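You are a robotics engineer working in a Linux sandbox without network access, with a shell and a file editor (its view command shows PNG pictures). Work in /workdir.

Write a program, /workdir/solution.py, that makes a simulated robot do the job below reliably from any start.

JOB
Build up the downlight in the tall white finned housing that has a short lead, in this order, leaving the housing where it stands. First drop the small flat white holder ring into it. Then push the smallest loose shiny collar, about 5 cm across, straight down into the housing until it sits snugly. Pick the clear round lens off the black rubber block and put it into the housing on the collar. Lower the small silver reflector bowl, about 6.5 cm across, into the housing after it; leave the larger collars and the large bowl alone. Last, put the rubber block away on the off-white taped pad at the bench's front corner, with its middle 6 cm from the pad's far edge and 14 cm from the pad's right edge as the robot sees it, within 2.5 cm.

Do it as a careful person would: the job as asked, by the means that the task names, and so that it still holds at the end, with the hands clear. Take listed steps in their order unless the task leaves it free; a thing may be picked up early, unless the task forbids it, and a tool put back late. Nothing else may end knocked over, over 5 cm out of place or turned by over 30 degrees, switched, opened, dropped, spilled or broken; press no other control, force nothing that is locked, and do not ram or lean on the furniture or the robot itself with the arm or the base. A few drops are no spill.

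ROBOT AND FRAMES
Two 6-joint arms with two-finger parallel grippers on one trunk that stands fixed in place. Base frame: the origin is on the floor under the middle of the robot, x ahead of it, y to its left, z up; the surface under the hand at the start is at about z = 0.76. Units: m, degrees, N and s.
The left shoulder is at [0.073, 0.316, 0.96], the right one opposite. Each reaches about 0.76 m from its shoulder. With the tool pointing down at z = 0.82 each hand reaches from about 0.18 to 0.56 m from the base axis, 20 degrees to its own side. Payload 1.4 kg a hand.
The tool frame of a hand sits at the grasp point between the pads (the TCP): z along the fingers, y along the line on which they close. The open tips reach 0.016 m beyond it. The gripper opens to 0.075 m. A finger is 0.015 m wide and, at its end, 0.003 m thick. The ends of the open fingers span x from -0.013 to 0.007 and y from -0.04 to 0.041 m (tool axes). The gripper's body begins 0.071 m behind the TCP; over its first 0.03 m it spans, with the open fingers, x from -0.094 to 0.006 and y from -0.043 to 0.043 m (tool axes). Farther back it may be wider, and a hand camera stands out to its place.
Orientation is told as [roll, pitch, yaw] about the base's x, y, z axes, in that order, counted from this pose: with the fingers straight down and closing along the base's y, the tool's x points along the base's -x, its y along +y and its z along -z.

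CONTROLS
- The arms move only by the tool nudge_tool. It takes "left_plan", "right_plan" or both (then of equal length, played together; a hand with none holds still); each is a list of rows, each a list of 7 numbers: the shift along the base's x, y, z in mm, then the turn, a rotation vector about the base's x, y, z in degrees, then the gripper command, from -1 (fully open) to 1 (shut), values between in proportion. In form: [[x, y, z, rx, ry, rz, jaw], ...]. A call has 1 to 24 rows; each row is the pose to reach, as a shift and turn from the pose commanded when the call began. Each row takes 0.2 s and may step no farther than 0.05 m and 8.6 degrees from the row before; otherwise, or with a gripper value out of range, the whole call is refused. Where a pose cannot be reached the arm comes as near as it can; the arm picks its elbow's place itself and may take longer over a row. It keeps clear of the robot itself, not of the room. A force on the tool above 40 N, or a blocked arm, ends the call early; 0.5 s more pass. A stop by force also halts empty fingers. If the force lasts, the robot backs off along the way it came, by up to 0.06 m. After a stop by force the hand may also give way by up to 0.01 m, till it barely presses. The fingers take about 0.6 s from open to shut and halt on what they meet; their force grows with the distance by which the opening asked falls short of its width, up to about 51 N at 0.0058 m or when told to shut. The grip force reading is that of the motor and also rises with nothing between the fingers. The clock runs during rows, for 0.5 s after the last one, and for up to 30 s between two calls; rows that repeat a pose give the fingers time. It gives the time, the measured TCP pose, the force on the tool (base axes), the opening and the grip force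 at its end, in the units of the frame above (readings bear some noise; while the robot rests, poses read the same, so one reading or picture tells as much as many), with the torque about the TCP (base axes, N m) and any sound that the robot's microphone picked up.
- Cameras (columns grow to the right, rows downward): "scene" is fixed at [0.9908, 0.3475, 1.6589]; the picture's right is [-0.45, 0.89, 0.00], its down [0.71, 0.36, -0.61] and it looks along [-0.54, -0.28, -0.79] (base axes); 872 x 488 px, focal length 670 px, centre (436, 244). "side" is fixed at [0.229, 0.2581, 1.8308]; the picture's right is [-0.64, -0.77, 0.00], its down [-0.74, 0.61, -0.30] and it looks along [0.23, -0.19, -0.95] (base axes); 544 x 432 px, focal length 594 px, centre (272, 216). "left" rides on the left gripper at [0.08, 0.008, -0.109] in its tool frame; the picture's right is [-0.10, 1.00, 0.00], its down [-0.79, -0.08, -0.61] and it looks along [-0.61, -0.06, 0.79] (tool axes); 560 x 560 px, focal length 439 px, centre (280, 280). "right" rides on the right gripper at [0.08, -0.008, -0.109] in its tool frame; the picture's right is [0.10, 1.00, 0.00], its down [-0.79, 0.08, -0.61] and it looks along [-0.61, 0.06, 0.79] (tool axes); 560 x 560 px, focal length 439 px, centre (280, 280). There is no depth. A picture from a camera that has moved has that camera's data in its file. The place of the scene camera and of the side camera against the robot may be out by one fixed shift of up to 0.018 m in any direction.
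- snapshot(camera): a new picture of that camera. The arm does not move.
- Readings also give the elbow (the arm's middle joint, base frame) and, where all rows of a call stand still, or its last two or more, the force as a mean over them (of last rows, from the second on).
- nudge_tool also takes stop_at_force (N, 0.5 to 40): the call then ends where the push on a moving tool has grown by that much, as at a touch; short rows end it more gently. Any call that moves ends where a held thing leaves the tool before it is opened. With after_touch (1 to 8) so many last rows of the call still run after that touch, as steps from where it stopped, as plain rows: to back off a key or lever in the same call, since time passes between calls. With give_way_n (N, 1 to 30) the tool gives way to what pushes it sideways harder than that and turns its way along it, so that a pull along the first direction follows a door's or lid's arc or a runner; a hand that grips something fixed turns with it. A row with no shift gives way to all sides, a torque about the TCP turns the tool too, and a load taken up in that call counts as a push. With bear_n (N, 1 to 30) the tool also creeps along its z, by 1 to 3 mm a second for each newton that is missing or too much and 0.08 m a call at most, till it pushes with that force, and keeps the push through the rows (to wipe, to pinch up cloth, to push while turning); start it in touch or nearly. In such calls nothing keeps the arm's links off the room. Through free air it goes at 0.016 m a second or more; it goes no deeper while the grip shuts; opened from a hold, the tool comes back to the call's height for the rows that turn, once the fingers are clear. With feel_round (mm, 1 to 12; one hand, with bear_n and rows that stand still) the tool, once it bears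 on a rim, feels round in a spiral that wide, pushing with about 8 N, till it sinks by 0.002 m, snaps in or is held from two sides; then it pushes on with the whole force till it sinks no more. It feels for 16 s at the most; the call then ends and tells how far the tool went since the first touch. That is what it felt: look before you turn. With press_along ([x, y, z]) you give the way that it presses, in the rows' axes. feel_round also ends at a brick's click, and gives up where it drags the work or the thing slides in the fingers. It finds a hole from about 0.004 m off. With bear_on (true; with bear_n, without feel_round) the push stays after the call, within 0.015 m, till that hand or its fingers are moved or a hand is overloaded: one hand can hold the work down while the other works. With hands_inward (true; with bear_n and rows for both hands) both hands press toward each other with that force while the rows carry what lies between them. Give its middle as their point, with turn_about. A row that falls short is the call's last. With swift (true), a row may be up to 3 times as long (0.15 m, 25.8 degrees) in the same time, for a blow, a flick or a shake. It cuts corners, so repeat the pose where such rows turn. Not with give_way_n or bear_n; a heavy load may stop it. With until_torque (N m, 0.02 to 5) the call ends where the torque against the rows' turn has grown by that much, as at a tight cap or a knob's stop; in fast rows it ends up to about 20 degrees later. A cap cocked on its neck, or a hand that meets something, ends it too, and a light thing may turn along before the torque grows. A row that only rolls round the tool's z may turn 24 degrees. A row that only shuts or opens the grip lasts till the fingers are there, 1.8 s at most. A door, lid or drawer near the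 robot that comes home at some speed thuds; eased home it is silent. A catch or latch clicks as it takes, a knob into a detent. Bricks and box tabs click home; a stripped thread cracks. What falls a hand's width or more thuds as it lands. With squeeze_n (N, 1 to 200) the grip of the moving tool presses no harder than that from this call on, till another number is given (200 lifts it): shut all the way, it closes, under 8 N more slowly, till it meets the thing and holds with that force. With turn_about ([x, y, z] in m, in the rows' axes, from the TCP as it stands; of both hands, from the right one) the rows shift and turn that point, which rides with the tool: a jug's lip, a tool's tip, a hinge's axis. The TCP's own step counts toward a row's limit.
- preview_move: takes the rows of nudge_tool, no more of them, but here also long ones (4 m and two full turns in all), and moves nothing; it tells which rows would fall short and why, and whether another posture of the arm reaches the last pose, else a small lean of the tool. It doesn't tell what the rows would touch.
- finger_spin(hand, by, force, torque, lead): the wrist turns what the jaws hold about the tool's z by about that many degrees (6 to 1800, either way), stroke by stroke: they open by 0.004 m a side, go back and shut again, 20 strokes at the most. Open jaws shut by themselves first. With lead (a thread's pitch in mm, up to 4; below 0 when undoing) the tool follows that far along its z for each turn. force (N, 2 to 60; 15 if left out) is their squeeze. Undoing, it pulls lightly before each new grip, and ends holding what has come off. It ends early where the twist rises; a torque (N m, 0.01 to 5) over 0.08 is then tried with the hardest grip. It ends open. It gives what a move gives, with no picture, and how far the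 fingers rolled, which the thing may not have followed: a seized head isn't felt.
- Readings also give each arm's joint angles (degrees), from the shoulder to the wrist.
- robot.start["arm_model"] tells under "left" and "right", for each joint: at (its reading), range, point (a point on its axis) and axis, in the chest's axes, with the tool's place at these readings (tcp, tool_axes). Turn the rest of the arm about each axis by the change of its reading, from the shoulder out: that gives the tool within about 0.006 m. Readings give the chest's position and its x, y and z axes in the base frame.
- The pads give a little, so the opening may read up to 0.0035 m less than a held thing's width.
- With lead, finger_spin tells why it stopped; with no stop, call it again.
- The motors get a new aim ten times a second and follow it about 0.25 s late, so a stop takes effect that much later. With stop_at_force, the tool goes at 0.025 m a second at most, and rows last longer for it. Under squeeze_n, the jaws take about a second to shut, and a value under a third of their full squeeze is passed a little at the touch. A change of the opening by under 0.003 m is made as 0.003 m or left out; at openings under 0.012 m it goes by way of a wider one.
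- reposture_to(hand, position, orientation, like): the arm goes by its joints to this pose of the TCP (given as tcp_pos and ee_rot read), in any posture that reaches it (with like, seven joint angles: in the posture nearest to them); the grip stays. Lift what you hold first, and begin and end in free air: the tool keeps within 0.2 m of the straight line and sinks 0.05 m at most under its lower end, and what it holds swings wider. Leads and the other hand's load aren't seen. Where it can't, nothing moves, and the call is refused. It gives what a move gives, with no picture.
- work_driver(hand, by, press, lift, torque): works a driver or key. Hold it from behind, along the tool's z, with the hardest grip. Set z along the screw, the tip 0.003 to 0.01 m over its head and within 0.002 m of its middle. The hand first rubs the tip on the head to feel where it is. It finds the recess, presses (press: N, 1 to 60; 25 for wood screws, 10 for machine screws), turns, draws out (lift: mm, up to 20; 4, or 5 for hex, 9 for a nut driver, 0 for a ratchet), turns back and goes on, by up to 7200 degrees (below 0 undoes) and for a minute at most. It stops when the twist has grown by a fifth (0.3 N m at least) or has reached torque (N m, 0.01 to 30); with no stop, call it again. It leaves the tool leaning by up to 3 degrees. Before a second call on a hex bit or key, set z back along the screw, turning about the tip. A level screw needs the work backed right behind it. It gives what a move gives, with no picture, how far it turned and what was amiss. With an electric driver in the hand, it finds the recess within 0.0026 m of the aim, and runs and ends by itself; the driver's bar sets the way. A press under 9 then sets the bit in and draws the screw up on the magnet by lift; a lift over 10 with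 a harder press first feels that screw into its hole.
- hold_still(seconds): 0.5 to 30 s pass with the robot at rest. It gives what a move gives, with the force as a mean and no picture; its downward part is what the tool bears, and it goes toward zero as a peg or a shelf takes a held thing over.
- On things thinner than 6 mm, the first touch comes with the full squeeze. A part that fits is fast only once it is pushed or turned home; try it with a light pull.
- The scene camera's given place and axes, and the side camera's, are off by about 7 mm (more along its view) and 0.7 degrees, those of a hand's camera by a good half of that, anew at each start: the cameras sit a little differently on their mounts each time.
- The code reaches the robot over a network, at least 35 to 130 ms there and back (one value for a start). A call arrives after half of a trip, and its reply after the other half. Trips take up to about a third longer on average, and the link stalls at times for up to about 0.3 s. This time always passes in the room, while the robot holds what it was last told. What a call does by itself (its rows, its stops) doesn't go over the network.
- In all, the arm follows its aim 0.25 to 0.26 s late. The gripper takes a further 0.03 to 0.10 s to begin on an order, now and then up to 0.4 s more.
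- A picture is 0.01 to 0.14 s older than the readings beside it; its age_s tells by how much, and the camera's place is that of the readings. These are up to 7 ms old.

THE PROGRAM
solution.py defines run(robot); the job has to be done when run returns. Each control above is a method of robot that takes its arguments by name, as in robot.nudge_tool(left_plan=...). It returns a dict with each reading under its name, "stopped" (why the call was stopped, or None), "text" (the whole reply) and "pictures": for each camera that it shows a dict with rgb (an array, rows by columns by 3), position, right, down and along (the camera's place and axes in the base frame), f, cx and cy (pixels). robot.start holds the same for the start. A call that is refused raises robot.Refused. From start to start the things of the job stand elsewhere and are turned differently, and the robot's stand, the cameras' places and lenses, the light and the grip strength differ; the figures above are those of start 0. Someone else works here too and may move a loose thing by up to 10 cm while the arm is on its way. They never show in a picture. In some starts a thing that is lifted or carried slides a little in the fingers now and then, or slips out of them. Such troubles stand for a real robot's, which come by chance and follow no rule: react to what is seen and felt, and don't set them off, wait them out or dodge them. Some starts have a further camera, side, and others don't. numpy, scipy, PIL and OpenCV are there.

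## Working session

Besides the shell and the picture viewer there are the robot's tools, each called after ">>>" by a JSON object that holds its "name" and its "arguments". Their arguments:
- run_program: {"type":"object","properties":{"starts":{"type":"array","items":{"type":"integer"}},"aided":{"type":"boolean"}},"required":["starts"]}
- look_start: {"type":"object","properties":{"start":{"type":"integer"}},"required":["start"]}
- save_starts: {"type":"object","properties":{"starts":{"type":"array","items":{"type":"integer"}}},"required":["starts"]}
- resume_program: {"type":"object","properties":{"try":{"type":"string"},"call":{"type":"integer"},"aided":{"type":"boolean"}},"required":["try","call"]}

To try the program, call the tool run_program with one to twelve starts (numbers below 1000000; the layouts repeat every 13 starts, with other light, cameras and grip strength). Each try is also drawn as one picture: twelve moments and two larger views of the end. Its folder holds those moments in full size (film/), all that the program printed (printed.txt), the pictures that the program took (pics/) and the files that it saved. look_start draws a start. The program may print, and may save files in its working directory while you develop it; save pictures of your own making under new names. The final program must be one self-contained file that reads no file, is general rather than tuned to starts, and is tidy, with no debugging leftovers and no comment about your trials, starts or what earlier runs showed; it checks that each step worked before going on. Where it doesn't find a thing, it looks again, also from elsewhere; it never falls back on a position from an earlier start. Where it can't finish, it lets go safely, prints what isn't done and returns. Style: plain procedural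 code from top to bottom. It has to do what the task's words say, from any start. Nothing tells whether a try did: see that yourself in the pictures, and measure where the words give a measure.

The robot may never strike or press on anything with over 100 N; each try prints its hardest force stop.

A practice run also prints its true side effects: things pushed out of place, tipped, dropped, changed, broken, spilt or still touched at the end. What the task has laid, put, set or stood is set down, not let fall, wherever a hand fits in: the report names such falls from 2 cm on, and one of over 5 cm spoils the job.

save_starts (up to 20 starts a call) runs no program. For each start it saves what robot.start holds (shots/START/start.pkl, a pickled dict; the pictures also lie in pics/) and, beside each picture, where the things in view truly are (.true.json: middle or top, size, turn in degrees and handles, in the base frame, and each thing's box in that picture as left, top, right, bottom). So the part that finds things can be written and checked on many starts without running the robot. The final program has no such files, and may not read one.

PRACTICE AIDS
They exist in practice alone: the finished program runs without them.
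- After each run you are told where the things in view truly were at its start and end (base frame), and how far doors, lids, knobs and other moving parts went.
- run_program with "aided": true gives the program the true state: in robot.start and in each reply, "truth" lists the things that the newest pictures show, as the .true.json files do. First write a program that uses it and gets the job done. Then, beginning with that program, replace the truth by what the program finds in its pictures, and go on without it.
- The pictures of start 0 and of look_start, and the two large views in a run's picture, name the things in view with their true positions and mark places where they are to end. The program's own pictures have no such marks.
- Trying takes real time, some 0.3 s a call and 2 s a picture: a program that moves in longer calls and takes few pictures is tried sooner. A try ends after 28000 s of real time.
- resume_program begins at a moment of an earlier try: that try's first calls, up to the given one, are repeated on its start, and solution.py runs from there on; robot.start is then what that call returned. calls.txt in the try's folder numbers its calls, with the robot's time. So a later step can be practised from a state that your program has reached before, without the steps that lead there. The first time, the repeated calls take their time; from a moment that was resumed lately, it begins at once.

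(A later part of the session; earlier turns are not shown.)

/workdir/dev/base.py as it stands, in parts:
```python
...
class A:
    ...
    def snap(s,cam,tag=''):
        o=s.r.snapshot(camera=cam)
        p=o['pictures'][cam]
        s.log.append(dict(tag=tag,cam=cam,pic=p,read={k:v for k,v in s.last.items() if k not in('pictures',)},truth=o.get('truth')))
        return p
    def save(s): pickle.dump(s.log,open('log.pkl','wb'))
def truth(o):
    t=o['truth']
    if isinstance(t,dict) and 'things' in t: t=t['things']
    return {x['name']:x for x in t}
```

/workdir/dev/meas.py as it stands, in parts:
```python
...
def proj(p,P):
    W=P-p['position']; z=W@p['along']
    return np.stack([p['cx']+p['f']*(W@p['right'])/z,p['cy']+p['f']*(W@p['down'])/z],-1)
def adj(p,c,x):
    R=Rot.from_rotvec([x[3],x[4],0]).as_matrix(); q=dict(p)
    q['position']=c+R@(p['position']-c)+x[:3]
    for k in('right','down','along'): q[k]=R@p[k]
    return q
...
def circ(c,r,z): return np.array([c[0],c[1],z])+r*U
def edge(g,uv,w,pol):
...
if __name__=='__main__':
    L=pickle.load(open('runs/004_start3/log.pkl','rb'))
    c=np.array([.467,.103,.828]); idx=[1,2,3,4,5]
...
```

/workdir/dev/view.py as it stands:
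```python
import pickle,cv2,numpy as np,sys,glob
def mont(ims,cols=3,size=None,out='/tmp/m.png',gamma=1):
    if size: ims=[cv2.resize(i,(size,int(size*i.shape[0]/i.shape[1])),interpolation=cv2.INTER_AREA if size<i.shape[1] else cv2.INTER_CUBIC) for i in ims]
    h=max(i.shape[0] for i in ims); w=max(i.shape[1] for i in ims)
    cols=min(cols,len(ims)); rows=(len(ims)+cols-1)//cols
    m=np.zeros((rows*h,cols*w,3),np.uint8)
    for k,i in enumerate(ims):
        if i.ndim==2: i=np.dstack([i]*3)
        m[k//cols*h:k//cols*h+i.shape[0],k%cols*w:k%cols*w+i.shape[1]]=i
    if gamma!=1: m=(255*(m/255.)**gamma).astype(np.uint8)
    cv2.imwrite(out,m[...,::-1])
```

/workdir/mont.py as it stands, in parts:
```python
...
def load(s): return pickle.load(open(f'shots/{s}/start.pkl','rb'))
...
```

```bash
cd /workdir; cat > dev/kin.py <<'E'
import numpy as np
from scipy.spatial.transform import Rotation as Rot
R0=np.diag([-1.,1,-1]); J=[0,1,3,4,5,6]; CH=np.array([0,0,.96])
def fk(m,q):
    p=np.array(m['tcp']); R=np.array(m['tool_axes']).T
    for k in range(5,-1,-1):
        j=J[k]; a=np.array(m['axis'][j]); r=Rot.from_rotvec(a/np.linalg.norm(a)*np.radians(q[k]-m['at'][j])).as_matrix(); o=np.array(m['point'][j])
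        p=o+r@(p-o); R=r@R
    return p+CH,R@R0
def jac(m,q):
    p,R=fk(m,q); C=[]
    for k in range(6):
        d=np.array(q,float); d[k]+=.01; p2,R2=fk(m,d)
        C.append(np.r_[p2-p,Rot.from_matrix(R2@R.T).as_rotvec()]/.01)
    return np.array(C).T
def ik(m,p,R,q):
    q=np.array(q,float)
    for i in range(30):
        a,B=fk(m,q); e=np.r_[p-a,Rot.from_matrix(R@B.T).as_rotvec()]
        if np.linalg.norm(e)<1e-6: break
        q+=np.clip(np.linalg.lstsq(jac(m,q),e,rcond=None)[0],-10,10)
    return q
E
cat > dev/an4.py <<'E'
import sys; sys.path.insert(0,'dev')
from kin import *; import pickle
np.set_printoptions(precision=2,suppress=True,linewidth=200)
D=pickle.load(open('runs/005_start8/log.pkl','rb')); m=D['model']['left']
prev=None
for i,e in enumerate(D['log']):
    r=e['read']; q=np.array(r['left_joint angles'])[J]; p=np.array(r['left_tcp_pos']); R=Rot.from_euler('xyz',r['left_ee_rot'],degrees=True).as_matrix()
    qm=ik(m,p,R,q); qc=ik(m,e['p'],e['R'],q)
    if prev is not None and (i<25 and i%2==0 or i>48 and i<73 and i%2==0 or i>=73 and i<95): print(e['tag'],(p-e['p'])*1e3,'dq',qm-prev,'err',qc-qm,r['left_wrist_force'],np.round(np.linalg.norm(fk(m,q)[0]-p)*1e3,1))
    prev=qm
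E
python3 dev/an4.py
```

```text
ax0 [-0.5 -2.5  4.2] dq [-0.05  0.63 -0.98  0.24 -0.02 -0.04] err [-0.2   0.72 -0.56  0.54  0.19  0.01] [-7.1, 3.0, -0.8] 0.5
ax0 [-0.7 -2.2  5.6] dq [-0.12  0.56 -1.14  0.58 -0.01 -0.01] err [-0.19  0.72 -0.22  0.1   0.1  -0.16] [-7.1, 2.7, -1.1] 0.6
ax0 [-0.7 -2.5  4.6] dq [-0.14  0.45 -0.67  0.22 -0.02 -0.03] err [-0.23  0.81 -0.65  0.54  0.03 -0.28] [-11.2, 3.0, -2.3] 0.6
ax0 [-1.1 -1.2 -2.1] dq [ 0.09  0.    1.1  -0.1   0.14  0.09] err [-0.15 -0.39  0.35 -0.36 -0.02 -0.22] [4.5, -1.8, -0.2] 0.1
ax0 [-1.   0.5 -7.5] dq [ 0.03 -0.25  0.59 -0.04 -0.04 -0.06] err [ 0.04 -1.14  0.68 -0.64  0.13  0.03] [8.0, -4.4, 0.9] 0.5
ax0 [-1.5  0.3 -7.3] dq [ 0.12 -0.63  1.18 -0.55  0.01  0.02] err [ 0.   -1.01  0.49 -0.57  0.17  0.08] [10.5, -5.1, 0.8] 0.6
ax0 [-0.5  1.5 -6.8] dq [ 0.01 -0.58  0.88 -0.4   0.01  0.01] err [ 0.18 -0.98  0.51 -0.52  0.25  0.23] [11.4, -4.4, -0.3] 0.8
ax0 [ 0.2  1.8 -7.9] dq [ 0.23 -0.31  0.74 -0.33  0.16  0.11] err [ 0.25 -1.26  0.76 -0.59  0.29  0.29] [6.7, -2.8, 0.0] 0.3
ax0 [-0.3  1.6 -7.5] dq [ 0.06 -0.66  1.23 -0.57  0.03  0.05] err [ 0.2  -1.03  0.4  -0.36  0.27  0.25] [10.6, -4.4, 0.7] 0.5
ax0 [-1.5  0.8 -3.5] dq [-0.04 -0.13 -0.56 -0.12 -0.   -0.04] err [ 0.05  0.05 -0.79  0.44  0.18  0.13] [-4.1, 3.0, -1.3] 0.5
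ax0 [ 0.3 -1.   4.6] dq [-0.03  0.32 -1.25  0.53 -0.01 -0.03] err [-0.06  0.69 -0.4   0.41  0.06 -0.04] [-7.1, 3.4, -1.8] 0.9
ax0 [-0.7 -1.7  3.8] dq [ 0.07  0.43 -0.77  0.44  0.03  0.06] err [-0.19  0.74 -0.64  0.5  -0.05 -0.24] [-7.1, 3.7, -0.1] 0.7
ax2 [-1.4  0.6 -9.4] dq [ 0.03 -0.    0.    0.    0.01  0.02] err [-0.09 -0.81 -0.42  0.32 -0.33 -0.26] [4.0, -2.8, -0.6] 0.5
ax2 [ -1.4   1.  -10.1] dq [-0.08 -0.09 -0.33  0.41 -0.04 -0.07] err [-0.05 -0.74 -0.69  0.53 -0.31 -0.22] [-1.2, -0.2, -2.3] 0.3
ax2 [-0.5 -0.1 -8.3] dq [ 0.04  0.08 -0.23  0.46  0.01  0.04] err [-0.11 -0.84 -0.17  0.31 -0.34 -0.28] [-0.2, 0.2, -1.7] 0.3
ax2 [-0.1  0.3 -4.6] dq [-0.01  0.03  0.03 -0.06 -0.   -0.  ] err [-0.05 -0.73  0.45 -0.32 -0.31 -0.22] [2.8, -2.7, 0.4] 0.5
ax2 [-1.3  0.1 -4.9] dq [ 0.1   0.04  0.46 -0.41 -0.    0.  ] err [-0.12 -0.68  0.36 -0.48 -0.3  -0.2 ] [10.1, -4.7, 1.2] 0.0
ax2 [-1.4 -0.1 -4.8] dq [ 0.03  0.05  0.34 -0.39 -0.04 -0.06] err [-0.15 -0.69  0.39 -0.5  -0.31 -0.22] [4.7, -2.4, 1.1] 0.6
ax2 [ 0.7 -0.7 -0.5] dq [ 0.01 -0.03  0.11 -0.57  0.06  0.09] err [-0.12 -0.53  0.89 -0.57 -0.35 -0.28] [4.8, -1.6, 1.8] 0.8
ax2 [ 0.4  0.2 -0.7] dq [ 0.02  0.05  0.41 -0.46  0.11  0.02] err [-0.04 -0.44  0.73 -0.59 -0.31 -0.21] [2.9, -2.3, 1.0] 0.4
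ax2 [-0.4 -0.1 -0.4] dq [ 0.02 -0.01  0.64 -0.43  0.01  0.02] err [-0.11 -0.37  0.71 -0.74 -0.35 -0.27] [1.0, -1.6, -0.3] 0.3
ax2 [-0.4  0.  -4.1] dq [ 0.   -0.   -0.02  0.02 -0.   -0.  ] err [-0.1  -0.48  0.04  0.03 -0.34 -0.26] [-0.1, 0.0, -1.1] 0.6
ax2 [ 0.   0.1 -4.9] dq [-0.01  0.04 -0.78  0.65 -0.   -0.01] err [-0.07 -0.58  0.05  0.13 -0.33 -0.24] [-5.7, 2.3, -2.0] 0.6
ax2 [-1.   0.4 -7. ] dq [-0.02  0.06 -0.26  0.4  -0.01 -0.02] err [-0.09 -0.55 -0.42  0.37 -0.33 -0.26] [-0.9, 0.1, -1.5] 0.6
rand [ 0.42 -1.29  4.67] dq [-0.12  2.11 -2.92 -0.26 -1.92  2.99] err [-0.21  0.84 -0.73  0.74 -0.28  0.39] [-7.7, 3.2, -1.0] 0.7
hold [ 0.52 -1.19  4.77] dq [-0.01  0.01 -0.04  0.03  0.05  0.08] err [-0.21  0.84 -0.7   0.71 -0.33  0.31] [-6.3, 2.3, -0.1] 0.7
rand [-3.37 -2.78 -1.21] dq [-0.51  0.29 -3.65  6.69  0.86 -7.09] err [-0.33  0.56 -1.28  0.68  0.17 -0.36] [2.5, -1.1, -0.9] 0.5
rand [3.4  4.56 5.81] dq [  0.38   5.65 -12.52   4.42  -1.22   5.01] err [ 0.46  0.52  0.15 -0.03 -0.19  0.56] [-2.3, 1.0, -0.9] 0.4
rand [-0.99  1.69 -6.95] dq [  0.04  -8.83  23.59 -14.07   0.13   0.49] err [ 0.11 -1.09  0.72 -0.83  0.06  0.25] [9.9, -4.4, 0.5] 0.6
rand [0.28 0.35 4.98] dq [  0.91   4.61 -17.8   13.75   4.01  -0.86] err [ 0.21  0.88 -0.66  0.43  0.49 -0.22] [-10.2, 5.8, -3.4] 0.6
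rand [ 0.06 -1.06 -3.45] dq [-0.26  0.26  7.45 -8.18 -1.33 -1.9 ] err [-0.18 -0.86  0.93 -0.55 -0.33 -0.22] [10.9, -7.4, 0.1] 0.2
hold [-0.74 -0.36 -5.35] dq [-0.03  0.09  0.18  0.03 -0.01 -0.03] err [-0.15 -0.95  0.75 -0.58 -0.32 -0.19] [5.8, -3.2, 0.4] 0.5
rand [ 0.47 -0.08 -6.52] dq [-2.41 -5.8   5.39 -0.16 -2.94 -0.97] err [-0.07 -1.25  0.99 -0.61 -0.31 -0.15] [7.6, -3.9, 1.5] 0.4
rand [2.23 0.48 6.65] dq [ 3.13  2.46 -3.03 -1.19  5.16  2.19] err [ 0.26  0.14  1.12 -0.79  0.44  0.31] [2.9, 0.1, 0.4] 0.6
rand [ 1.54 -1.81 -4.51] dq [-2.58 -4.84  7.52 -0.06 -6.86 -2.42] err [-0.21 -1.07  0.92 -0.18 -0.41 -0.27] [6.6, -3.3, -0.3] 0.2
rand [-1.54  2.49  1.39] dq [ 3.34  2.36 -2.49 -2.07  4.92  0.49] err [ 0.32  0.53 -0.53 -0.22  0.63  0.24] [-11.3, 5.7, -0.7] 0.6
rand [-0.18 -1.54  4.68] dq [-0.08  0.54  1.06 -2.5   0.68  3.44] err [-0.04  0.58 -0.14  0.1   0.45  0.3 ] [1.9, -0.2, 1.6] 1.0
hold [-0.28 -1.44  4.38] dq [-0.01  0.08 -0.11  0.13 -0.01 -0.  ] err [-0.03  0.5  -0.03 -0.03  0.46  0.31] [1.3, -0.4, 2.3] 0.8
rand [ 1.32 -1.58 -5.05] dq [-3.49 -3.71  6.31 -1.25 -3.21  0.13] err [-0.23 -1.12  0.92 -0.25 -0.41  0.05] [1.4, -1.8, -1.7] 0.3
rand [ 1.08 -2.58  8.4 ] dq [-0.05  0.77 -5.03  3.31  1.02 -0.07] err [-0.07  1.06 -0.35  0.6   0.34 -0.31] [-8.1, 3.3, -0.6] 0.3
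rand [ 1.94 -0.    7.27] dq [  0.88   8.81 -17.31   8.72   0.52  -0.44] err [ 0.2   0.39  0.68 -0.3   0.3  -0.28] [6.2, -2.5, 0.9] 0.6
rand [-0.19  0.82 -6.03] dq [ 1.04 -7.66 16.95 -8.73  3.25 -1.25] err [ 0.2  -0.95  0.58 -0.5   0.39 -0.17] [10.6, -4.4, 0.4] 0.5
rand [-0.4  -0.62  3.96] dq [ -2.34   8.35 -13.42   7.83  -2.26  -0.01] err [-0.16  1.29 -1.71  1.25 -0.27  0.05] [-10.9, 4.7, -1.8] 0.3
hold [-0.3  -0.52  4.06] dq [ 0.02  0.02 -0.06  0.04  0.11  0.02] err [-0.18  1.26 -1.65  1.2  -0.38  0.04] [-7.1, 2.2, -0.6] 0.3
rand [-1.25  2.59 -7.4 ] dq [  1.13 -10.82  16.19  -6.34  -0.64  -2.71] err [ 0.14 -0.7  -0.17 -0.17 -0.27 -0.31] [7.7, -3.1, 0.3] 0.6
rand [-4.58 -0.24  1.72] dq [-0.77  4.51 -5.09 -1.36  0.06  2.82] err [-0.26  1.22 -1.78  0.54 -0.08  0.19] [-8.4, 3.2, -1.0] 0.4
```

```bash
cd /workdir; cat > dev/an4b.py <<'E'
import sys; sys.path.insert(0,'dev')
from meas import *
from kin import *
np.set_printoptions(precision=2,suppress=True,linewidth=200)
D=pickle.load(open('runs/005_start8/log.pkl','rb')); c=D['c'].copy(); c[2]=.828; m=D['model']['left']
x=None
for e in D['log']:
    if 'pic' not in e: continue
    p=e['pic']; g=gaussian_filter(p['rgb'].mean(2),.7)
    if x is None:
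        best=max(((np.minimum(edge(g,proj(adj(p,c,np.array([a,b,0,0,0])),circ(c,.0465,.826)),2,-1)[2],15).sum(),a,b) for a in np.arange(-.02,.02,.0015) for b in np.arange(-.02,.02,.0015)))
        x=np.array([*best[1:],0,0,0])
    for w in (10,8,6,4,3,2,2):
        q=adj(p,c,x)
        O=(edge(g,proj(q,circ(c,.0465,.826)),w,-1),edge(g,proj(q,circ(c,.0357,.8273)),w,1))
        def f(x):
            q=adj(p,c,x)
            return np.concatenate([np.sum((proj(q,C)-e)*n,1)*(s>3) for (e,n,s),C in zip(O,(circ(c,.0465,.826),circ(c,.0357,.8273)))])
        x=least_squares(f,x,loss='soft_l1',f_scale=.4,x_scale=.001).x
    r=e['read']; t=np.array(r['left_tcp_pos']); q=np.array(r['left_joint angles'])[J]
    tt=c+Rot.from_rotvec([x[3],x[4],0]).apply(t-c)+x[:3]
    print(e['tag'],(t-c)*1e3,'tcp err',(tt-t)*1e3,'tilt',x[3:]*57.3,'qerr',ik(m,e['p'],e['R'],q)-q)
E
python3 dev/an4b.py
```

```text
start [-22.4  -4.   66.3] tcp err [-0.25 -0.19 -1.07] tilt [3.87 1.48] qerr [-0.43  0.81 -0.7   0.39  0.18  0.15]
ax0 [-14.8  -2.4  67. ] tcp err [ 0.65  1.91 -0.98] tilt [3.88 1.47] qerr [-0.23  0.66 -0.33  0.28  0.13 -0.11]
ax0 [-8.7 -2.5 66.6] tcp err [ 0.48  2.12 -1.41] tilt [3.84 1.44] qerr [-0.22  0.8  -0.58  0.58 -0.02 -0.26]
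ax0 [-15.   -0.1  55.5] tcp err [ 0.35  2.66 -1.91] tilt [3.86 1.59] qerr [-0.03 -0.94  0.47 -0.32  0.13 -0.11]
ax0 [-21.5   0.3  54.7] tcp err [ 1.24  4.76 -2.04] tilt [3.88 1.62] qerr [-0.03 -0.99  0.5  -0.51  0.18  0.15]
ax0 [-25.6   2.7  55.1] tcp err [ 1.51  4.82 -1.89] tilt [3.89 1.59] qerr [ 0.38 -1.05  0.66 -0.6   0.33  0.31]
ax0 [-32.3   1.6  54.5] tcp err [ 1.74  5.16 -1.9 ] tilt [3.95 1.63] qerr [ 0.19 -1.04  0.37 -0.41  0.19  0.28]
ax0 [-26.5   0.1  63. ] tcp err [ 1.38  3.66 -0.98] tilt [3.86 1.5 ] qerr [-0.02  0.45 -0.64  0.5   0.13  0.01]
ax0 [-20.7  -1.7  65.8] tcp err [ 1.02  2.93 -1.02] tilt [3.92 1.49] qerr [-0.23  0.71 -0.5   0.39 -0.02 -0.25]
ax1 [-18.5   2.3  66.1] tcp err [ 0.59  2.22 -1.34] tilt [3.88 1.49] qerr [-0.34 -0.06  0.87 -0.31 -0.33 -0.48]
ax1 [-20.3  10.4  58.8] tcp err [ 0.31  2.32 -1.84] tilt [3.91 1.52] qerr [-0.27 -0.8   0.87 -0.57 -0.54 -0.42]
ax1 [-21.9   8.3  57.7] tcp err [ 1.36  4.66 -1.25] tilt [3.93 1.49] qerr [ 0.06 -0.06 -0.53 -0.01 -0.33  0.02]
ax1 [-18.4   1.1  65.2] tcp err [ 1.9  5.  -1.1] tilt [3.89 1.46] qerr [ 0.17  0.41 -0.2   0.29 -0.02  0.15]
ax1 [-18.5  -4.4  66.4] tcp err [ 2.02  5.18 -0.95] tilt [3.88 1.48] qerr [ 0.28  0.72 -0.54  0.43  0.19  0.28]
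ax1 [-19.  -10.5  66. ] tcp err [ 2.21  4.9  -1.11] tilt [3.91 1.45] qerr [ 0.18  0.87 -0.76  0.61  0.19  0.3 ]
ax1 [-21.1  -6.4  61.2] tcp err [ 0.7   2.47 -1.59] tilt [3.92 1.52] qerr [-0.12  0.02 -0.14 -0.07 -0.01 -0.12]
ax1 [-20.9   0.6  56.2] tcp err [ 0.39  2.49 -1.71] tilt [3.93 1.59] qerr [-0.03 -0.79  0.4  -0.41 -0.32 -0.25]
ax2 [-21.6   0.3  57.8] tcp err [ 0.62  2.68 -1.71] tilt [3.94 1.52] qerr [-0.13 -0.8  -0.57  0.47 -0.32 -0.25]
ax2 [-20.5  -0.1  65.7] tcp err [ 1.    2.85 -1.77] tilt [3.9  1.55] qerr [-0.13 -0.77 -0.3   0.38 -0.32 -0.25]
ax2 [-20.5   0.8  63.6] tcp err [ 0.42  2.3  -1.65] tilt [3.95 1.62] qerr [-0.03 -0.7   0.43 -0.43 -0.32 -0.15]
ax2 [-21.4  -0.1  57.2] tcp err [ 0.94  3.43 -1.6 ] tilt [3.96 1.54] qerr [-0.13 -0.59  0.3  -0.41 -0.32 -0.25]
ax2 [-19.6   0.1  55.5] tcp err [ 0.56  2.56 -1.49] tilt [3.95 1.54] qerr [-0.03 -0.44  0.81 -0.66 -0.22 -0.25]
ax2 [-20.4  -0.1  49.6] tcp err [ 0.56  3.32 -1.4 ] tilt [3.93 1.51] qerr [-0.13 -0.36  0.65 -0.69 -0.32 -0.25]
ax2 [-20.8   0.4  49.8] tcp err [ 0.73  3.09 -1.55] tilt [3.95 1.55] qerr [-0.13 -0.44 -0.39  0.34 -0.32 -0.25]
ax2 [-21.    0.4  55. ] tcp err [ 0.74  2.83 -1.59] tilt [3.92 1.53] qerr [-0.03 -0.59 -0.4   0.39 -0.32 -0.25]
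rand [-14.1 -10.5  52.9] tcp err [ 0.99  3.01 -1.13] tilt [3.94 1.43] qerr [-0.27  0.81 -0.63  0.6  -0.29  0.29]
rand [ -2.3 -14.1  74.7] tcp err [ 2.18  4.85 -1.68] tilt [4.13 1.49] qerr [ 0.47  0.45  0.35 -0.12 -0.21  0.56]
rand [-15.1  -4.3  81.9] tcp err [ 2.09  4.7  -0.66] tilt [3.82 1.51] qerr [ 0.16  0.79 -0.48  0.31  0.51 -0.3 ]
rand [-20.1  15.5  68.5] tcp err [ 0.28  2.14 -1.89] tilt [3.95 1.48] qerr [-0.03 -1.2   0.89 -0.54 -0.28 -0.03]
rand [-35.1  11.5  66.1] tcp err [ 0.82  2.23 -1.69] tilt [3.92 1.39] qerr [-0.22 -1.09  1.   -0.27 -0.37 -0.29]
rand [-24.  -13.6  54.4] tcp err [ 1.26  4.02 -1.52] tilt [3.92 1.5 ] qerr [ 0.01  0.56 -0.19  0.04  0.38  0.23]
rand [-21.3  15.6  70.4] tcp err [ 0.21  2.25 -0.53] tilt [3.81 1.54] qerr [-0.07  0.97 -0.22  0.53  0.37 -0.23]
rand [-23.6  10.2  62.3] tcp err [ 1.28  4.84 -1.68] tilt [3.84 1.64] qerr [ 0.22 -0.88  0.45 -0.38  0.29 -0.18]
rand [-35.3  21.5  66.3] tcp err [ 1.17  4.74 -0.9 ] tilt [3.94 1.58] qerr [ 0.17 -0.68 -0.19 -0.22 -0.35 -0.33]
rand [-38.8  11.1  58.8] tcp err [ 1.95  4.95 -2.  ] tilt [3.99 1.39] qerr [ 0.01 -0.82  0.25 -0.29 -0.56 -0.39]
rand [-25.   -1.7  68.9] tcp err [ 1.8   4.58 -2.13] tilt [3.93 1.56] qerr [ 0.26 -1.43  1.19 -0.8   0.24  0.19]
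rand [-8.2  0.8 57.5] tcp err [ 0.54  2.62 -1.68] tilt [3.96 1.51] qerr [-0.34  0.16  0.12 -0.18 -0.47 -0.21]
rand [-23.7  15.   40.7] tcp err [ 0.74  4.34 -1.51] tilt [3.83 1.63] qerr [-0.01 -1.45  1.17 -0.73  0.33  0.5 ]
rand [ -1.9 -16.8  79.8] tcp err [ 1.62  2.16 -1.69] tilt [4.23 1.78] qerr [-0.31  0.59  0.27 -0.18 -0.54 -0.43]
rand [-3.2  1.3 62. ] tcp err [ 1.55  4.69 -1.65] tilt [3.91 1.49] qerr [ 0.33  0.11  0.66 -0.42  0.49 -0.12]
```

```bash
cd /workdir; cat > dev/e5.py <<'E'
def RM(yaw,tilt): return Rot.from_euler('z',yaw,degrees=True)*Rot.from_euler('y',-tilt,degrees=True)
def run(robot):
    a=A(robot); a.show=lambda t:0
    T=truth(robot.start)
    def look(target,dist,view,yaw):
        R=RM(yaw,view-30)
        d=Rot.from_euler('z',yaw,degrees=True).apply([np.sin(np.radians(view)),0,-np.cos(np.radians(view))])
        cam=np.array(target)-d*dist
        p=cam-R.apply([-.08,.008,.109])
        try: a.last=robot.reposture_to(hand='left',position=p.tolist(),orientation=R.as_euler('xyz',degrees=True).tolist())
        except robot.Refused as e: print('refused',target,dist,view,yaw); return
        a.last=robot.hold_still(seconds=.5)
        a.snap('left',f'{target} {dist} {view} {yaw}')
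    for t,d,v,y in (((.41,.15,.77),.3,10,0),((.41,.15,.77),.3,25,-20),((.38,.12,.77),.25,20,-10),((.4,.2,.77),.26,15,10),((.42,.22,.77),.3,35,0),((.44,.2,.77),.32,45,-10),((.4,.14,.77),.3,30,-60),((.42,.2,.77),.3,30,50),((.45,.24,.77),.28,25,0),((.38,.1,.77),.28,40,-30),((.47,.24,.77),.3,55,0),((.36,-.18,.76),.38,35,-55),((.38,-.18,.76),.3,45,-55)):
        look(t,d,v,y)
    a.save()
E
cat dev/base.py dev/e5.py > solution.py
cat > dev/rect.py <<'E'
import sys; sys.path.insert(0,'dev')
from meas import *
ims=[]
for s,c in ((2,(.334,-.182)),(7,(.384,-.232))):
    d=pickle.load(open(f'shots/{s}/start.pkl','rb'))
    for cam in ('scene',):
        p=d['pictures'][cam]
        X,Y=np.meshgrid(c[0]+.2-np.arange(500)*.0008,c[1]+.2-np.arange(500)*.0008,indexing='ij')
        uv=proj(p,np.stack([X,Y,X*0+.762],-1))-.5
        im=cv2.remap(p['rgb'],uv[...,0].astype('f4'),uv[...,1].astype('f4'),cv2.INTER_CUBIC)
        cv2.rectangle(im,(70,100),(430,400),(255,0,0)); cv2.circle(im,(int((.2+.018)/.0008),int((.2-.066)/.0008)),3,(0,255,0))
        ims.append(im)
mont(ims)
E
python3 dev/rect.py
```

```text
(no output)
```

>>> {"name": "run_program", "arguments": {"starts": [11], "aided": true}}

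```text
start 11: the program ran to its end; ended at 26 s after 35 calls; force stops 0; side effects: none; picture: runs/006_start11/film.png
truly, at the start (base frame, m): holder ring middle [0.493, 0.3, 0.762], turned -178.0 degrees; downlight housing middle [0.543, 0.145, 0.794], turned 35.0 degrees; reflector collar middle [0.36, 0.04, 0.774], turned -90.0 degrees; first housing mouth top [0.543, 0.145, 0.775], turned 43.0 degrees; lens middle [0.34, 0.14, 0.785], turned -90.0 degrees; reflector middle [0.38, 0.24, 0.776], turned -90.0 degrees; rubber block middle [0.34, 0.14, 0.772], turned -90.0 degrees; taped work pad top [0.334, -0.182, 0.762], turned -90.0 degrees; right driver bit middle [0.325, -0.305, 0.917], turned to -0.0 degrees (shut 0.0, open 360.0); tape roll middle [0.449, -0.368, 0.786], turned -90.0 degrees; right torque collar middle [0.325, -0.305, 0.971], turned to 60.0 degrees (shut 0.0, open 200.0); right start lever middle [0.338, -0.326, 1.057], turned to -0.0 degrees (shut 0.0, open 4.0); LED test bulb middle [0.367, -0.501, 0.69], turned 0.0 degrees; rail light plug middle [0.504, -0.511, 0.701], turned 180.0 degrees; electric screwdriver middle [0.326, -0.305, 1.085], turned -60.0 degrees; tissue paper middle [0.264, -0.215, 0.762], its own corners [[0.224, -0.196, 0.762], [0.245, -0.255, 0.762], [0.303, -0.233, 0.762], [0.282, -0.175, 0.762]], 100% lying open
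truly, at the end (base frame, m): holder ring middle [0.493, 0.3, 0.762], turned -178.0 degrees; downlight housing middle [0.543, 0.145, 0.794], turned 35.0 degrees; reflector collar middle [0.36, 0.04, 0.774], turned -90.0 degrees; first housing mouth top [0.543, 0.145, 0.775], turned 43.0 degrees; lens middle [0.34, 0.14, 0.785], turned -90.0 degrees; reflector middle [0.38, 0.24, 0.776], turned -90.0 degrees; rubber block middle [0.34, 0.14, 0.772], turned -90.0 degrees; taped work pad top [0.334, -0.182, 0.762], turned -90.0 degrees; right driver bit middle [0.325, -0.305, 0.917], turned to -0.0 degrees (shut 0.0, open 360.0); tape roll middle [0.449, -0.368, 0.786], turned -90.0 degrees; right torque collar middle [0.325, -0.305, 0.971], turned to 60.0 degrees (shut 0.0, open 200.0); tissue paper middle [0.264, -0.215, 0.762], its own corners [[0.224, -0.196, 0.762], [0.245, -0.255, 0.762], [0.303, -0.233, 0.762], [0.282, -0.175, 0.762]], 100% lying open; right start lever middle [0.338, -0.326, 1.057], turned to -0.0 degrees (shut 0.0, open 4.0); LED test bulb middle [0.367, -0.501, 0.69], turned 0.0 degrees; small downlight housing middle [0.491, -0.169, 0.783], turned -90.0 degrees; screw middle [0.525, -0.072, 0.763], turned -80.0 degrees
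truly, parts that move: right driver bit turns from 0 (shut) to 360 (open) degrees: -0 at the start, -0 to -0 on the way, -0 at the end; right torque collar turns from 0 (shut) to 200 (open) degrees: 60 at the start, 60 to 60 on the way, 60 at the end; right start lever turns from 0 (shut) to 4 (open) degrees: -0 at the start, -0 to -0 on the way, -0 at the end
refused (0.41, 0.15, 0.77) 0.3 10 0
refused (0.36, -0.18, 0.76) 0.38 35 -55
```

View /tmp/m.png

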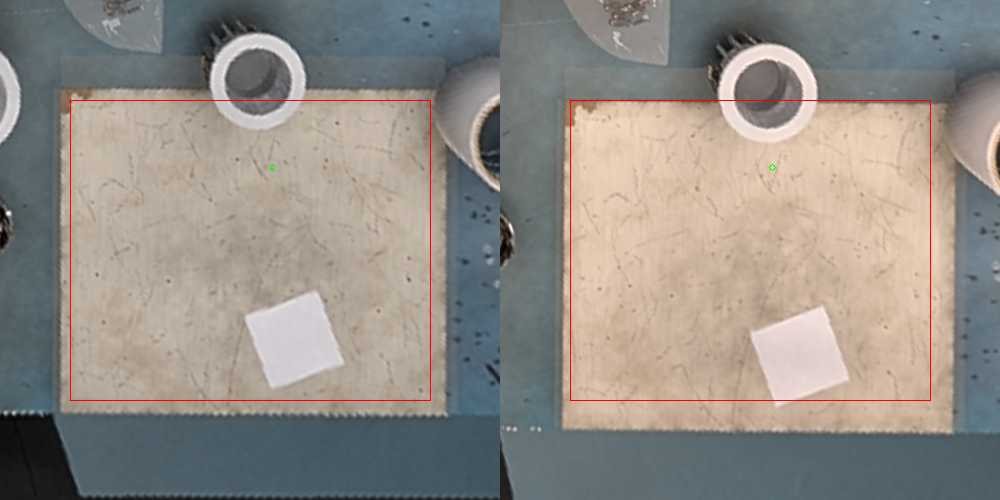

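```bash
cd /workdir; python3 -c "
import sys; sys.path.insert(0,'dev')
from view import *
L=pickle.load(open('runs/006_start11/log.pkl','rb'))
print([l['tag'] for l in L])
mont([L[i]['pic']['rgb'][:470] for i in (0,3,4,6,9,10)],size=440)
"
```

```text
['(0.41, 0.15, 0.77) 0.3 25 -20', '(0.38, 0.12, 0.77) 0.25 20 -10', '(0.4, 0.2, 0.77) 0.26 15 10', '(0.42, 0.22, 0.77) 0.3 35 0', '(0.44, 0.2, 0.77) 0.32 45 -10', '(0.4, 0.14, 0.77) 0.3 30 -60', '(0.42, 0.2, 0.77) 0.3 30 50', '(0.45, 0.24, 0.77) 0.28 25 0', '(0.38, 0.1, 0.77) 0.28 40 -30', '(0.47, 0.24, 0.77) 0.3 55 0', '(0.38, -0.18, 0.76) 0.3 45 -55']
```

View /tmp/m.png

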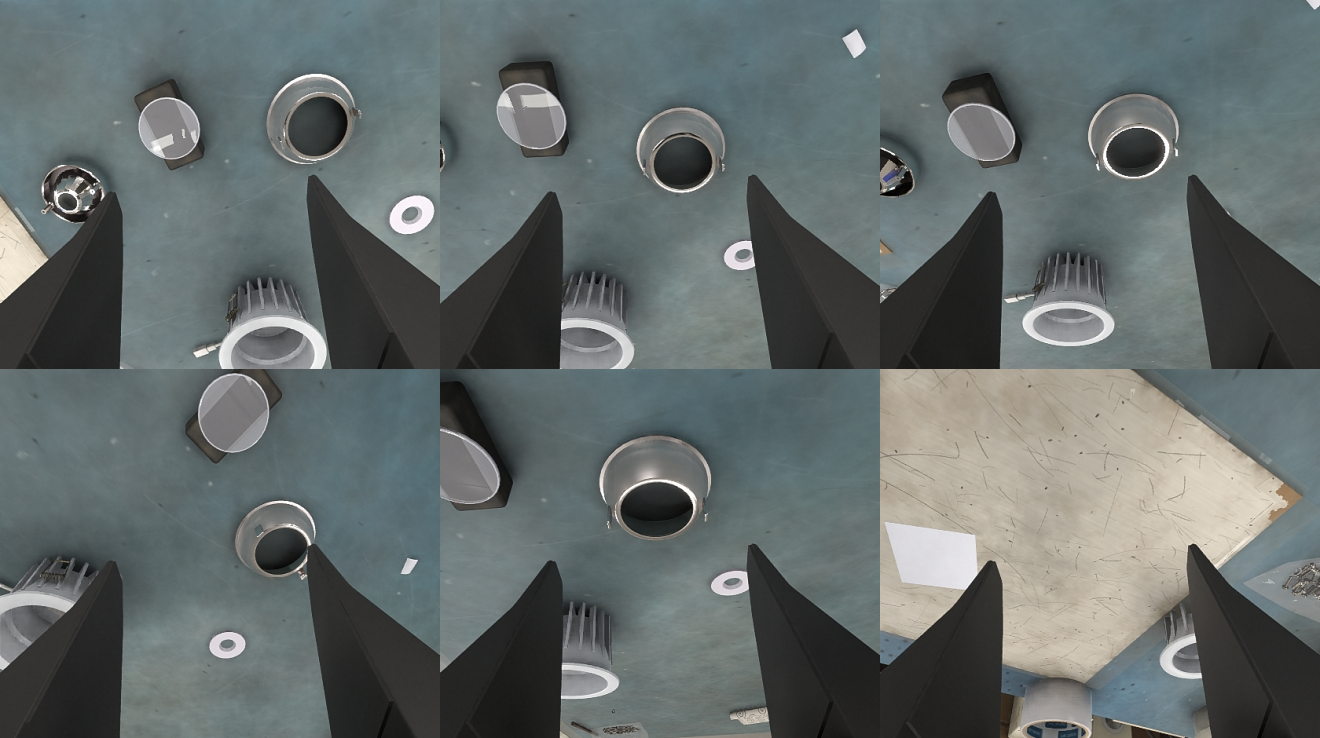

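```bash
cd /workdir; cat > dev/tips.py <<'E'
import sys; sys.path.insert(0,'dev')
from meas import *
R0=np.diag([-1.,1,-1])
def toolcam(p,r,h='left'):
    t=np.array(r[h+'_tcp_pos']); R=Rot.from_euler('xyz',r[h+'_ee_rot'],degrees=True).as_matrix()@R0
    q=dict(p); q['position']=R.T@(p['position']-t)
    for k in('right','down','along'): q[k]=R.T@p[k]
    return q
ims=[]
for f,i in (('002_start1',0),('003_start1',0),('004_start3',8),('006_start11',3)):
    l=pickle.load(open(f'runs/{f}/log.pkl','rb'))[i]
    q=toolcam(l['pic'],l['read']); print(q['position'],q['right'],q['along'],q['f'])
    g=l['read']['left_finger_gap']
    K=6
    for s in (-1,1):
        c=proj(q,np.array([.004,s*(g/2+.001),.016])).astype(int)
        im=q['rgb'][c[1]-15:c[1]+45,c[0]-25:c[0]+25]
        im=cv2.resize((255*(im/255.)**.6).astype('u1'),None,fx=K,fy=K,interpolation=cv2.INTER_CUBIC)
        P=np.array([[-.02,g/2,-.005],[.001,g/2,.016],[.007,g/2,.016],[.007,g/2+.0025,.016],[.007,g/2+.007,-.006]])*[1,s,1]
        uv=(proj(q,P)-[c[0]-25,c[1]-15])*K
        cv2.polylines(im,[uv.astype('i4')],False,(255,0,0)); ims.append(im)
mont(ims,cols=4)
E
python3 dev/tips.py
```

```text
[ 0.08042569  0.00779516 -0.10996069] [-9.69265392e-02  9.95256414e-01  3.11130850e-04] [-0.608897   -0.05951735  0.79099921] 438.8
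[ 0.0805735   0.00745204 -0.10948716] [-9.67420777e-02  9.95371552e-01 -4.62750501e-04] [-0.6102526  -0.05889126  0.79009842] 438.8
[ 0.07969718  0.00834198 -0.1100385 ] [-0.09643613  0.99534097  0.00118424] [-0.60937899 -0.05991094  0.79062627] 438.8
[ 0.08048246  0.00792888 -0.10976692] [-9.66324280e-02  9.95351983e-01 -2.50941828e-04] [-0.61019946 -0.05910223  0.79001509] 438.8
```

View /tmp/m.png

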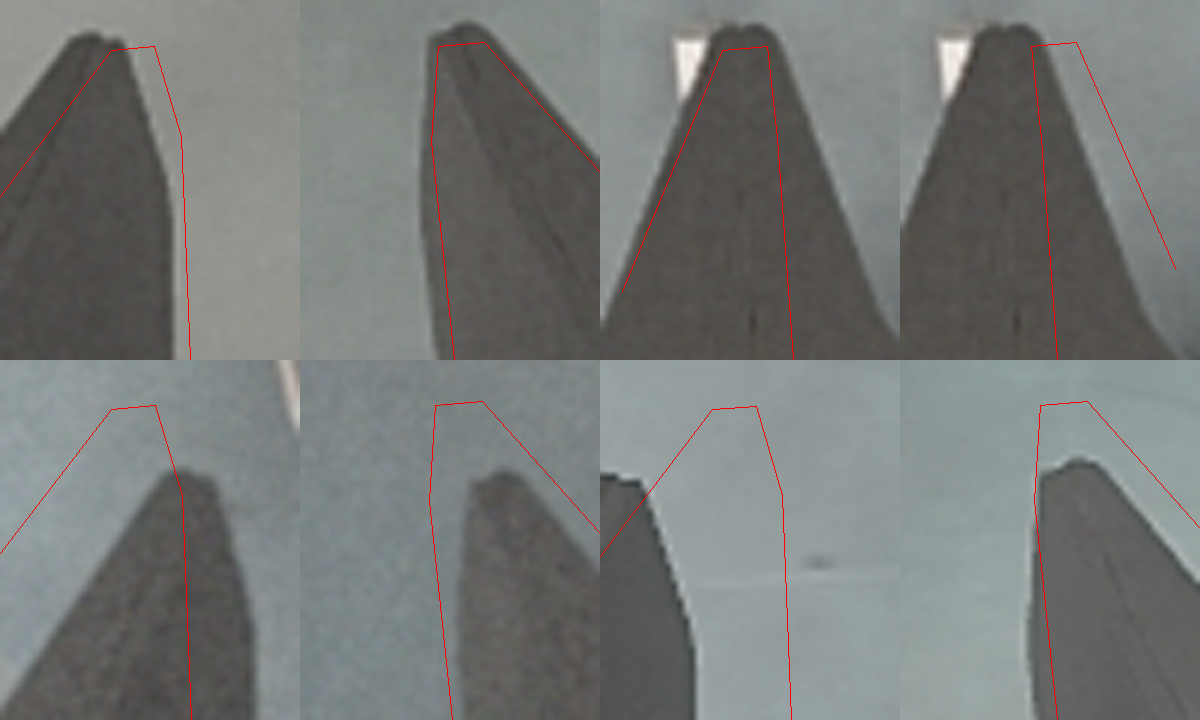

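```bash
cd /workdir; cat > dev/an4c.py <<'E'
import sys; sys.path.insert(0,'dev')
from kin import *; import pickle
np.set_printoptions(precision=2,suppress=True,linewidth=200)
D=pickle.load(open('runs/005_start8/log.pkl','rb')); m=D['model']['left']
X=[];Y=[]
for e in D['log']:
    r=e['read']; q=np.array(r['left_joint angles'])[J]
    X.append(np.radians(ik(m,e['p'],e['R'],q)-q)); Y.append(-np.degrees(jac(m,q)).T@np.r_[r['left_wrist_force'],r['left_ft_torque']])
X=np.array(X);Y=np.array(Y)
for j in range(6):
    k=np.polyfit(X[:,j],Y[:,j],1); print(j,k,np.std(Y[:,j]-np.polyval(k,X[:,j])),np.std(Y[:,j]))
for t in (20,22.5,25,30,35,40,45):
    R=Rot.from_euler('y',-t,degrees=True).as_matrix(); o=[]
    for z in (.777,.81,.85,.87):
        best=0;q=np.array([0,40,70,50,90,0.])
        for r in np.arange(.45,.7,.002):
            q=ik(m,np.array([.06+r,.3,z]),R,q)
            if np.linalg.norm(fk(m,q)[0]-[.06+r,.3,z])>1e-4: break
            best=(round(r,3),round(q[2]))
        o.append(best)
    print(t,[tuple(map(float,b)) for b in o])
E
python3 dev/an4c.py
cat > dev/ba.py <<'E'
import sys; sys.path.insert(0,'dev')
from meas import *
np.set_printoptions(precision=2,suppress=True,linewidth=200)
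L=pickle.load(open('runs/006_start11/log.pkl','rb'))[:10]+pickle.load(open('runs/004_start3/log.pkl','rb'))[6:]
C1=dict(h=(.543,.145),ring=(.493,.3),col=(.36,.04),lens=(.34,.14),ref=(.38,.24))
circs=[('h',.0465,.826,-1),('h',.0357,.8273,1),('ring',.018,.763,-1),('lens',.0225,.7855,-1),('col',.0255,.775,0),('col',.0075,.788,0),('ref',.0325,.761,-1),('ref',.02,.786,1)]
L=L[:10]
def cam(l,x):
    t=np.array(l['read']['left_tcp_pos']); R=Rot.from_rotvec(x[3:6]).as_matrix(); p=l['pic']; q=dict(p)
    q['position']=t+R@(p['position']-t)+x[:3]
    for k in('right','down','along'): q[k]=R@p[k]
    return q
G=[gaussian_filter(l['pic']['rgb'].mean(2),.7) for l in L]
M=np.zeros((560,560),'u1')
cv2.fillPoly(M,[np.array([[0,360],[145,235],[165,235],[170,500],[280,430],[400,430],[385,215],[410,215],[560,325],[560,560],[0,560]])],1)
def vis(uv): 
    i=np.clip(uv.astype(int),0,559); return (M[i[:,1],i[:,0]]==0)&(uv>6).all(1)&(uv<554).all(1)
import meas
def edge2(g,uv,w,pol):
    e,n,s=edge(g+60,uv,w,pol); return e,n,s*vis(uv)
def allc(y):
    out=[]
    for k,(nm,r,z,pol) in enumerate(circs):
        c=np.array(C1[nm])+(y[-4:-2] if nm=='h' else y[-2:] if nm=='ring' else 0)
        out.append(circ(c,r+y[2*k],z+y[2*k+1]))
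    return out
n=len(L); x=np.zeros(6*n+2*len(circs)+4)
for i,l in enumerate(L):
    CC=allc(x[6*n:])
    def sc(v): 
        q=cam(l,v); return sum(np.minimum(edge2(G[i],proj(q,C)[::3],3,c[3])[2],12).sum() for C,c in zip(CC,circs))
    best=max((sc(np.array([0,0,0,a,b,0])),a,b) for a in np.arange(-.1,.1,.012) for b in np.arange(-.1,.1,.012))
    x[6*i+3:6*i+5]=best[1:]
for it,w in enumerate((10,8,6,5,4,3,3,2,2,1.5)):
    CC=allc(x[6*n:]); O=[[edge2(G[i],proj(cam(l,x[6*i:6*i+6]),C),w,c[3]) for C,c in zip(CC,circs)] for i,l in enumerate(L)]
    def f(x):
        CC=allc(x[6*n:]); r=[]
        for i,l in enumerate(L):
            q=cam(l,x[6*i:6*i+6])
            for (e,nn,s),C in zip(O[i],CC): r.append(np.sum((proj(q,C)-e)*nn,1)*(s>3))
        y=x[6*n:]
        return np.concatenate(r+[x[:6*n]*20,y*(3000 if it<4 else 200),[y[7]*1e5],y[-4:]*2000])
    x=least_squares(f,x,loss='soft_l1',f_scale=.4,x_scale=.001,max_nfev=8).x
print(x[:6*n].reshape(-1,6)*[1e3,1e3,1e3,57.3,57.3,57.3])
y=x[6*n:]
for k,c in enumerate(circs): print(c[0],round(c[1]+y[2*k],5),round(c[2]+y[2*k+1],5))
print(y[-4:]*1e3)
pickle.dump([cam(l,x[6*i:6*i+6]) for i,l in enumerate(L)],open('/tmp/cams.pkl','wb'))
E
python3 dev/ba.py
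```

```text
0 [57.73 -0.04] 0.3043135588623872 0.3587837442016449
1 [-52.82  -0.28] 0.8187083183300508 1.0696893752635002
2 [137.92  -0.11] 1.4552499251472608 2.1514849673317293
3 [-154.94   -0.09] 1.1649857994451933 1.7878001924636173
4 [-2.38  0.03] 0.10392462575847766 0.10462146470239425
5 [8.3 0. ] 0.04581030389224379 0.05893527192358904
20 [(0.572, 23.0), (0.568, 21.0), (0.56, 17.0), (0.554, 19.0)]
22.5 [(0.584, 19.0), (0.578, 23.0), (0.57, 22.0), (0.564, 23.0)]
25 [(0.594, 22.0), (0.59, 20.0), (0.582, 17.0), (0.576, 20.0)]
30 [(0.616, 17.0), (0.612, 16.0), (0.604, 17.0), (0.598, 21.0)]
35 [(0.636, 19.0), (0.632, 21.0), (0.624, 23.0), (0.62, 20.0)]
40 [(0.656, 17.0), (0.652, 22.0), (0.646, 20.0), (0.642, 18.0)]
45 [(0.674, 20.0), (0.672, 19.0), (0.666, 21.0), (0.662, 21.0)]
[[-10.88  20.46   2.7   -0.69   1.02   0.25]
 [-12.13   8.41   4.02   3.32  -4.96   0.29]
 [  3.04  11.04  -5.46   1.53   5.81   2.52]
 [  3.35  10.67 -12.19   1.37   6.05   2.61]
 [-11.6   21.65  -0.59  -2.73   3.58   0.2 ]
 [  3.61   9.97 -11.43   2.52   4.95   2.71]
 [  2.37  13.33 -12.35   1.96   6.13   2.25]
 [  2.82   7.16  -8.49   1.1    5.68   2.47]
 [ -6.73   4.42  -5.64   3.01  -0.36   0.54]
 [ -4.63  15.99  -2.5   -7.46   5.23  -2.07]]
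h 0.04653 0.82762
h 0.03633 0.82742
ring 0.01312 0.76271
lens 0.02237 0.7855
col 0.02559 0.77622
col 0.00825 0.78735
ref 0.03452 0.76357
ref 0.02148 0.78557
[ 0.2  -0.75 -4.53 -3.29]
```

```bash
cd /workdir; python3 - <<'E'
s=open('dev/ba.py').read()
a=s.index('    CC=allc(x[6*n:])\n    def sc'); b=s.index('for it,w')
s=s[:a]+"    x[6*i:6*i+6]=[.003,.0105,-.009,.027,.1,.044]\n"+s[b:]
s=s.replace("(10,8,6,5,4,3,3,2,2,1.5)","(8,6,5,4,3,3,2,2,1.5,1.5)").replace("('ref',.0325,.761,-1),('ref',.02,.786,1)","('ref',.0335,.762,-1),('ref',.021,.786,1),('ring',.0085,.763,1),('col',.026,.776,-1)")
open('dev/ba.py','w').write(s)
E
python3 dev/ba.py
cat > dev/rz.py <<'E'
import sys; sys.path.insert(0,'dev')
from meas import *
Q=pickle.load(open('/tmp/cams.pkl','rb'))
ims=[]
for c,idx,R in (((.493,.3),(0,6,2),.024),((.36,.04),(0,1,8),.03),((.38,.24),(2,3,9),.038)):
  for i in idx:
    p=Q[i]; C=np.array([*c,.775 if R>.025 else .763]); uv=proj(p,C); h=int(R*1.25*p['f']/np.linalg.norm(C-p['position']))
    M=np.array([[2*h/300,0,uv[0]-h-.5],[0,2*h/300,uv[1]-h-.5]])
    ims.append(cv2.warpAffine(p['rgb'],M,(300,300),flags=cv2.INTER_CUBIC|cv2.WARP_INVERSE_MAP))
mont(ims,cols=3)
E
python3 dev/rz.py
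```

```text
[[  5.42  12.26  -9.07   2.57   5.53   2.56]
 [ -0.25  10.08  -5.06   1.86   5.16   2.53]
 [  3.45  10.55  -6.08   1.71   6.     2.54]
 [  3.76  10.86 -12.51   1.26   6.25   2.63]
 [  5.15  11.22 -15.96   1.18   6.34   2.52]
 [  4.52  10.31 -11.59   2.41   5.35   2.62]
 [  2.13  14.1  -12.65   1.65   6.03   2.3 ]
 [  3.65   7.52  -9.02   0.96   6.04   2.43]
 [  2.5   23.98  -3.29  -0.45   6.38   0.31]
 [  6.46   9.8  -19.1    0.43   6.41   2.06]]
h 0.04599 0.82666
h 0.03587 0.82665
ring 0.019 0.76276
lens 0.02236 0.7855
col 0.02486 0.77459
col 0.00771 0.788
ref 0.03454 0.76287
ref 0.02131 0.78488
ring 0.00881 0.76286
col 0.02641 0.77487
[ 0.33 -0.1   0.15  0.08]
```

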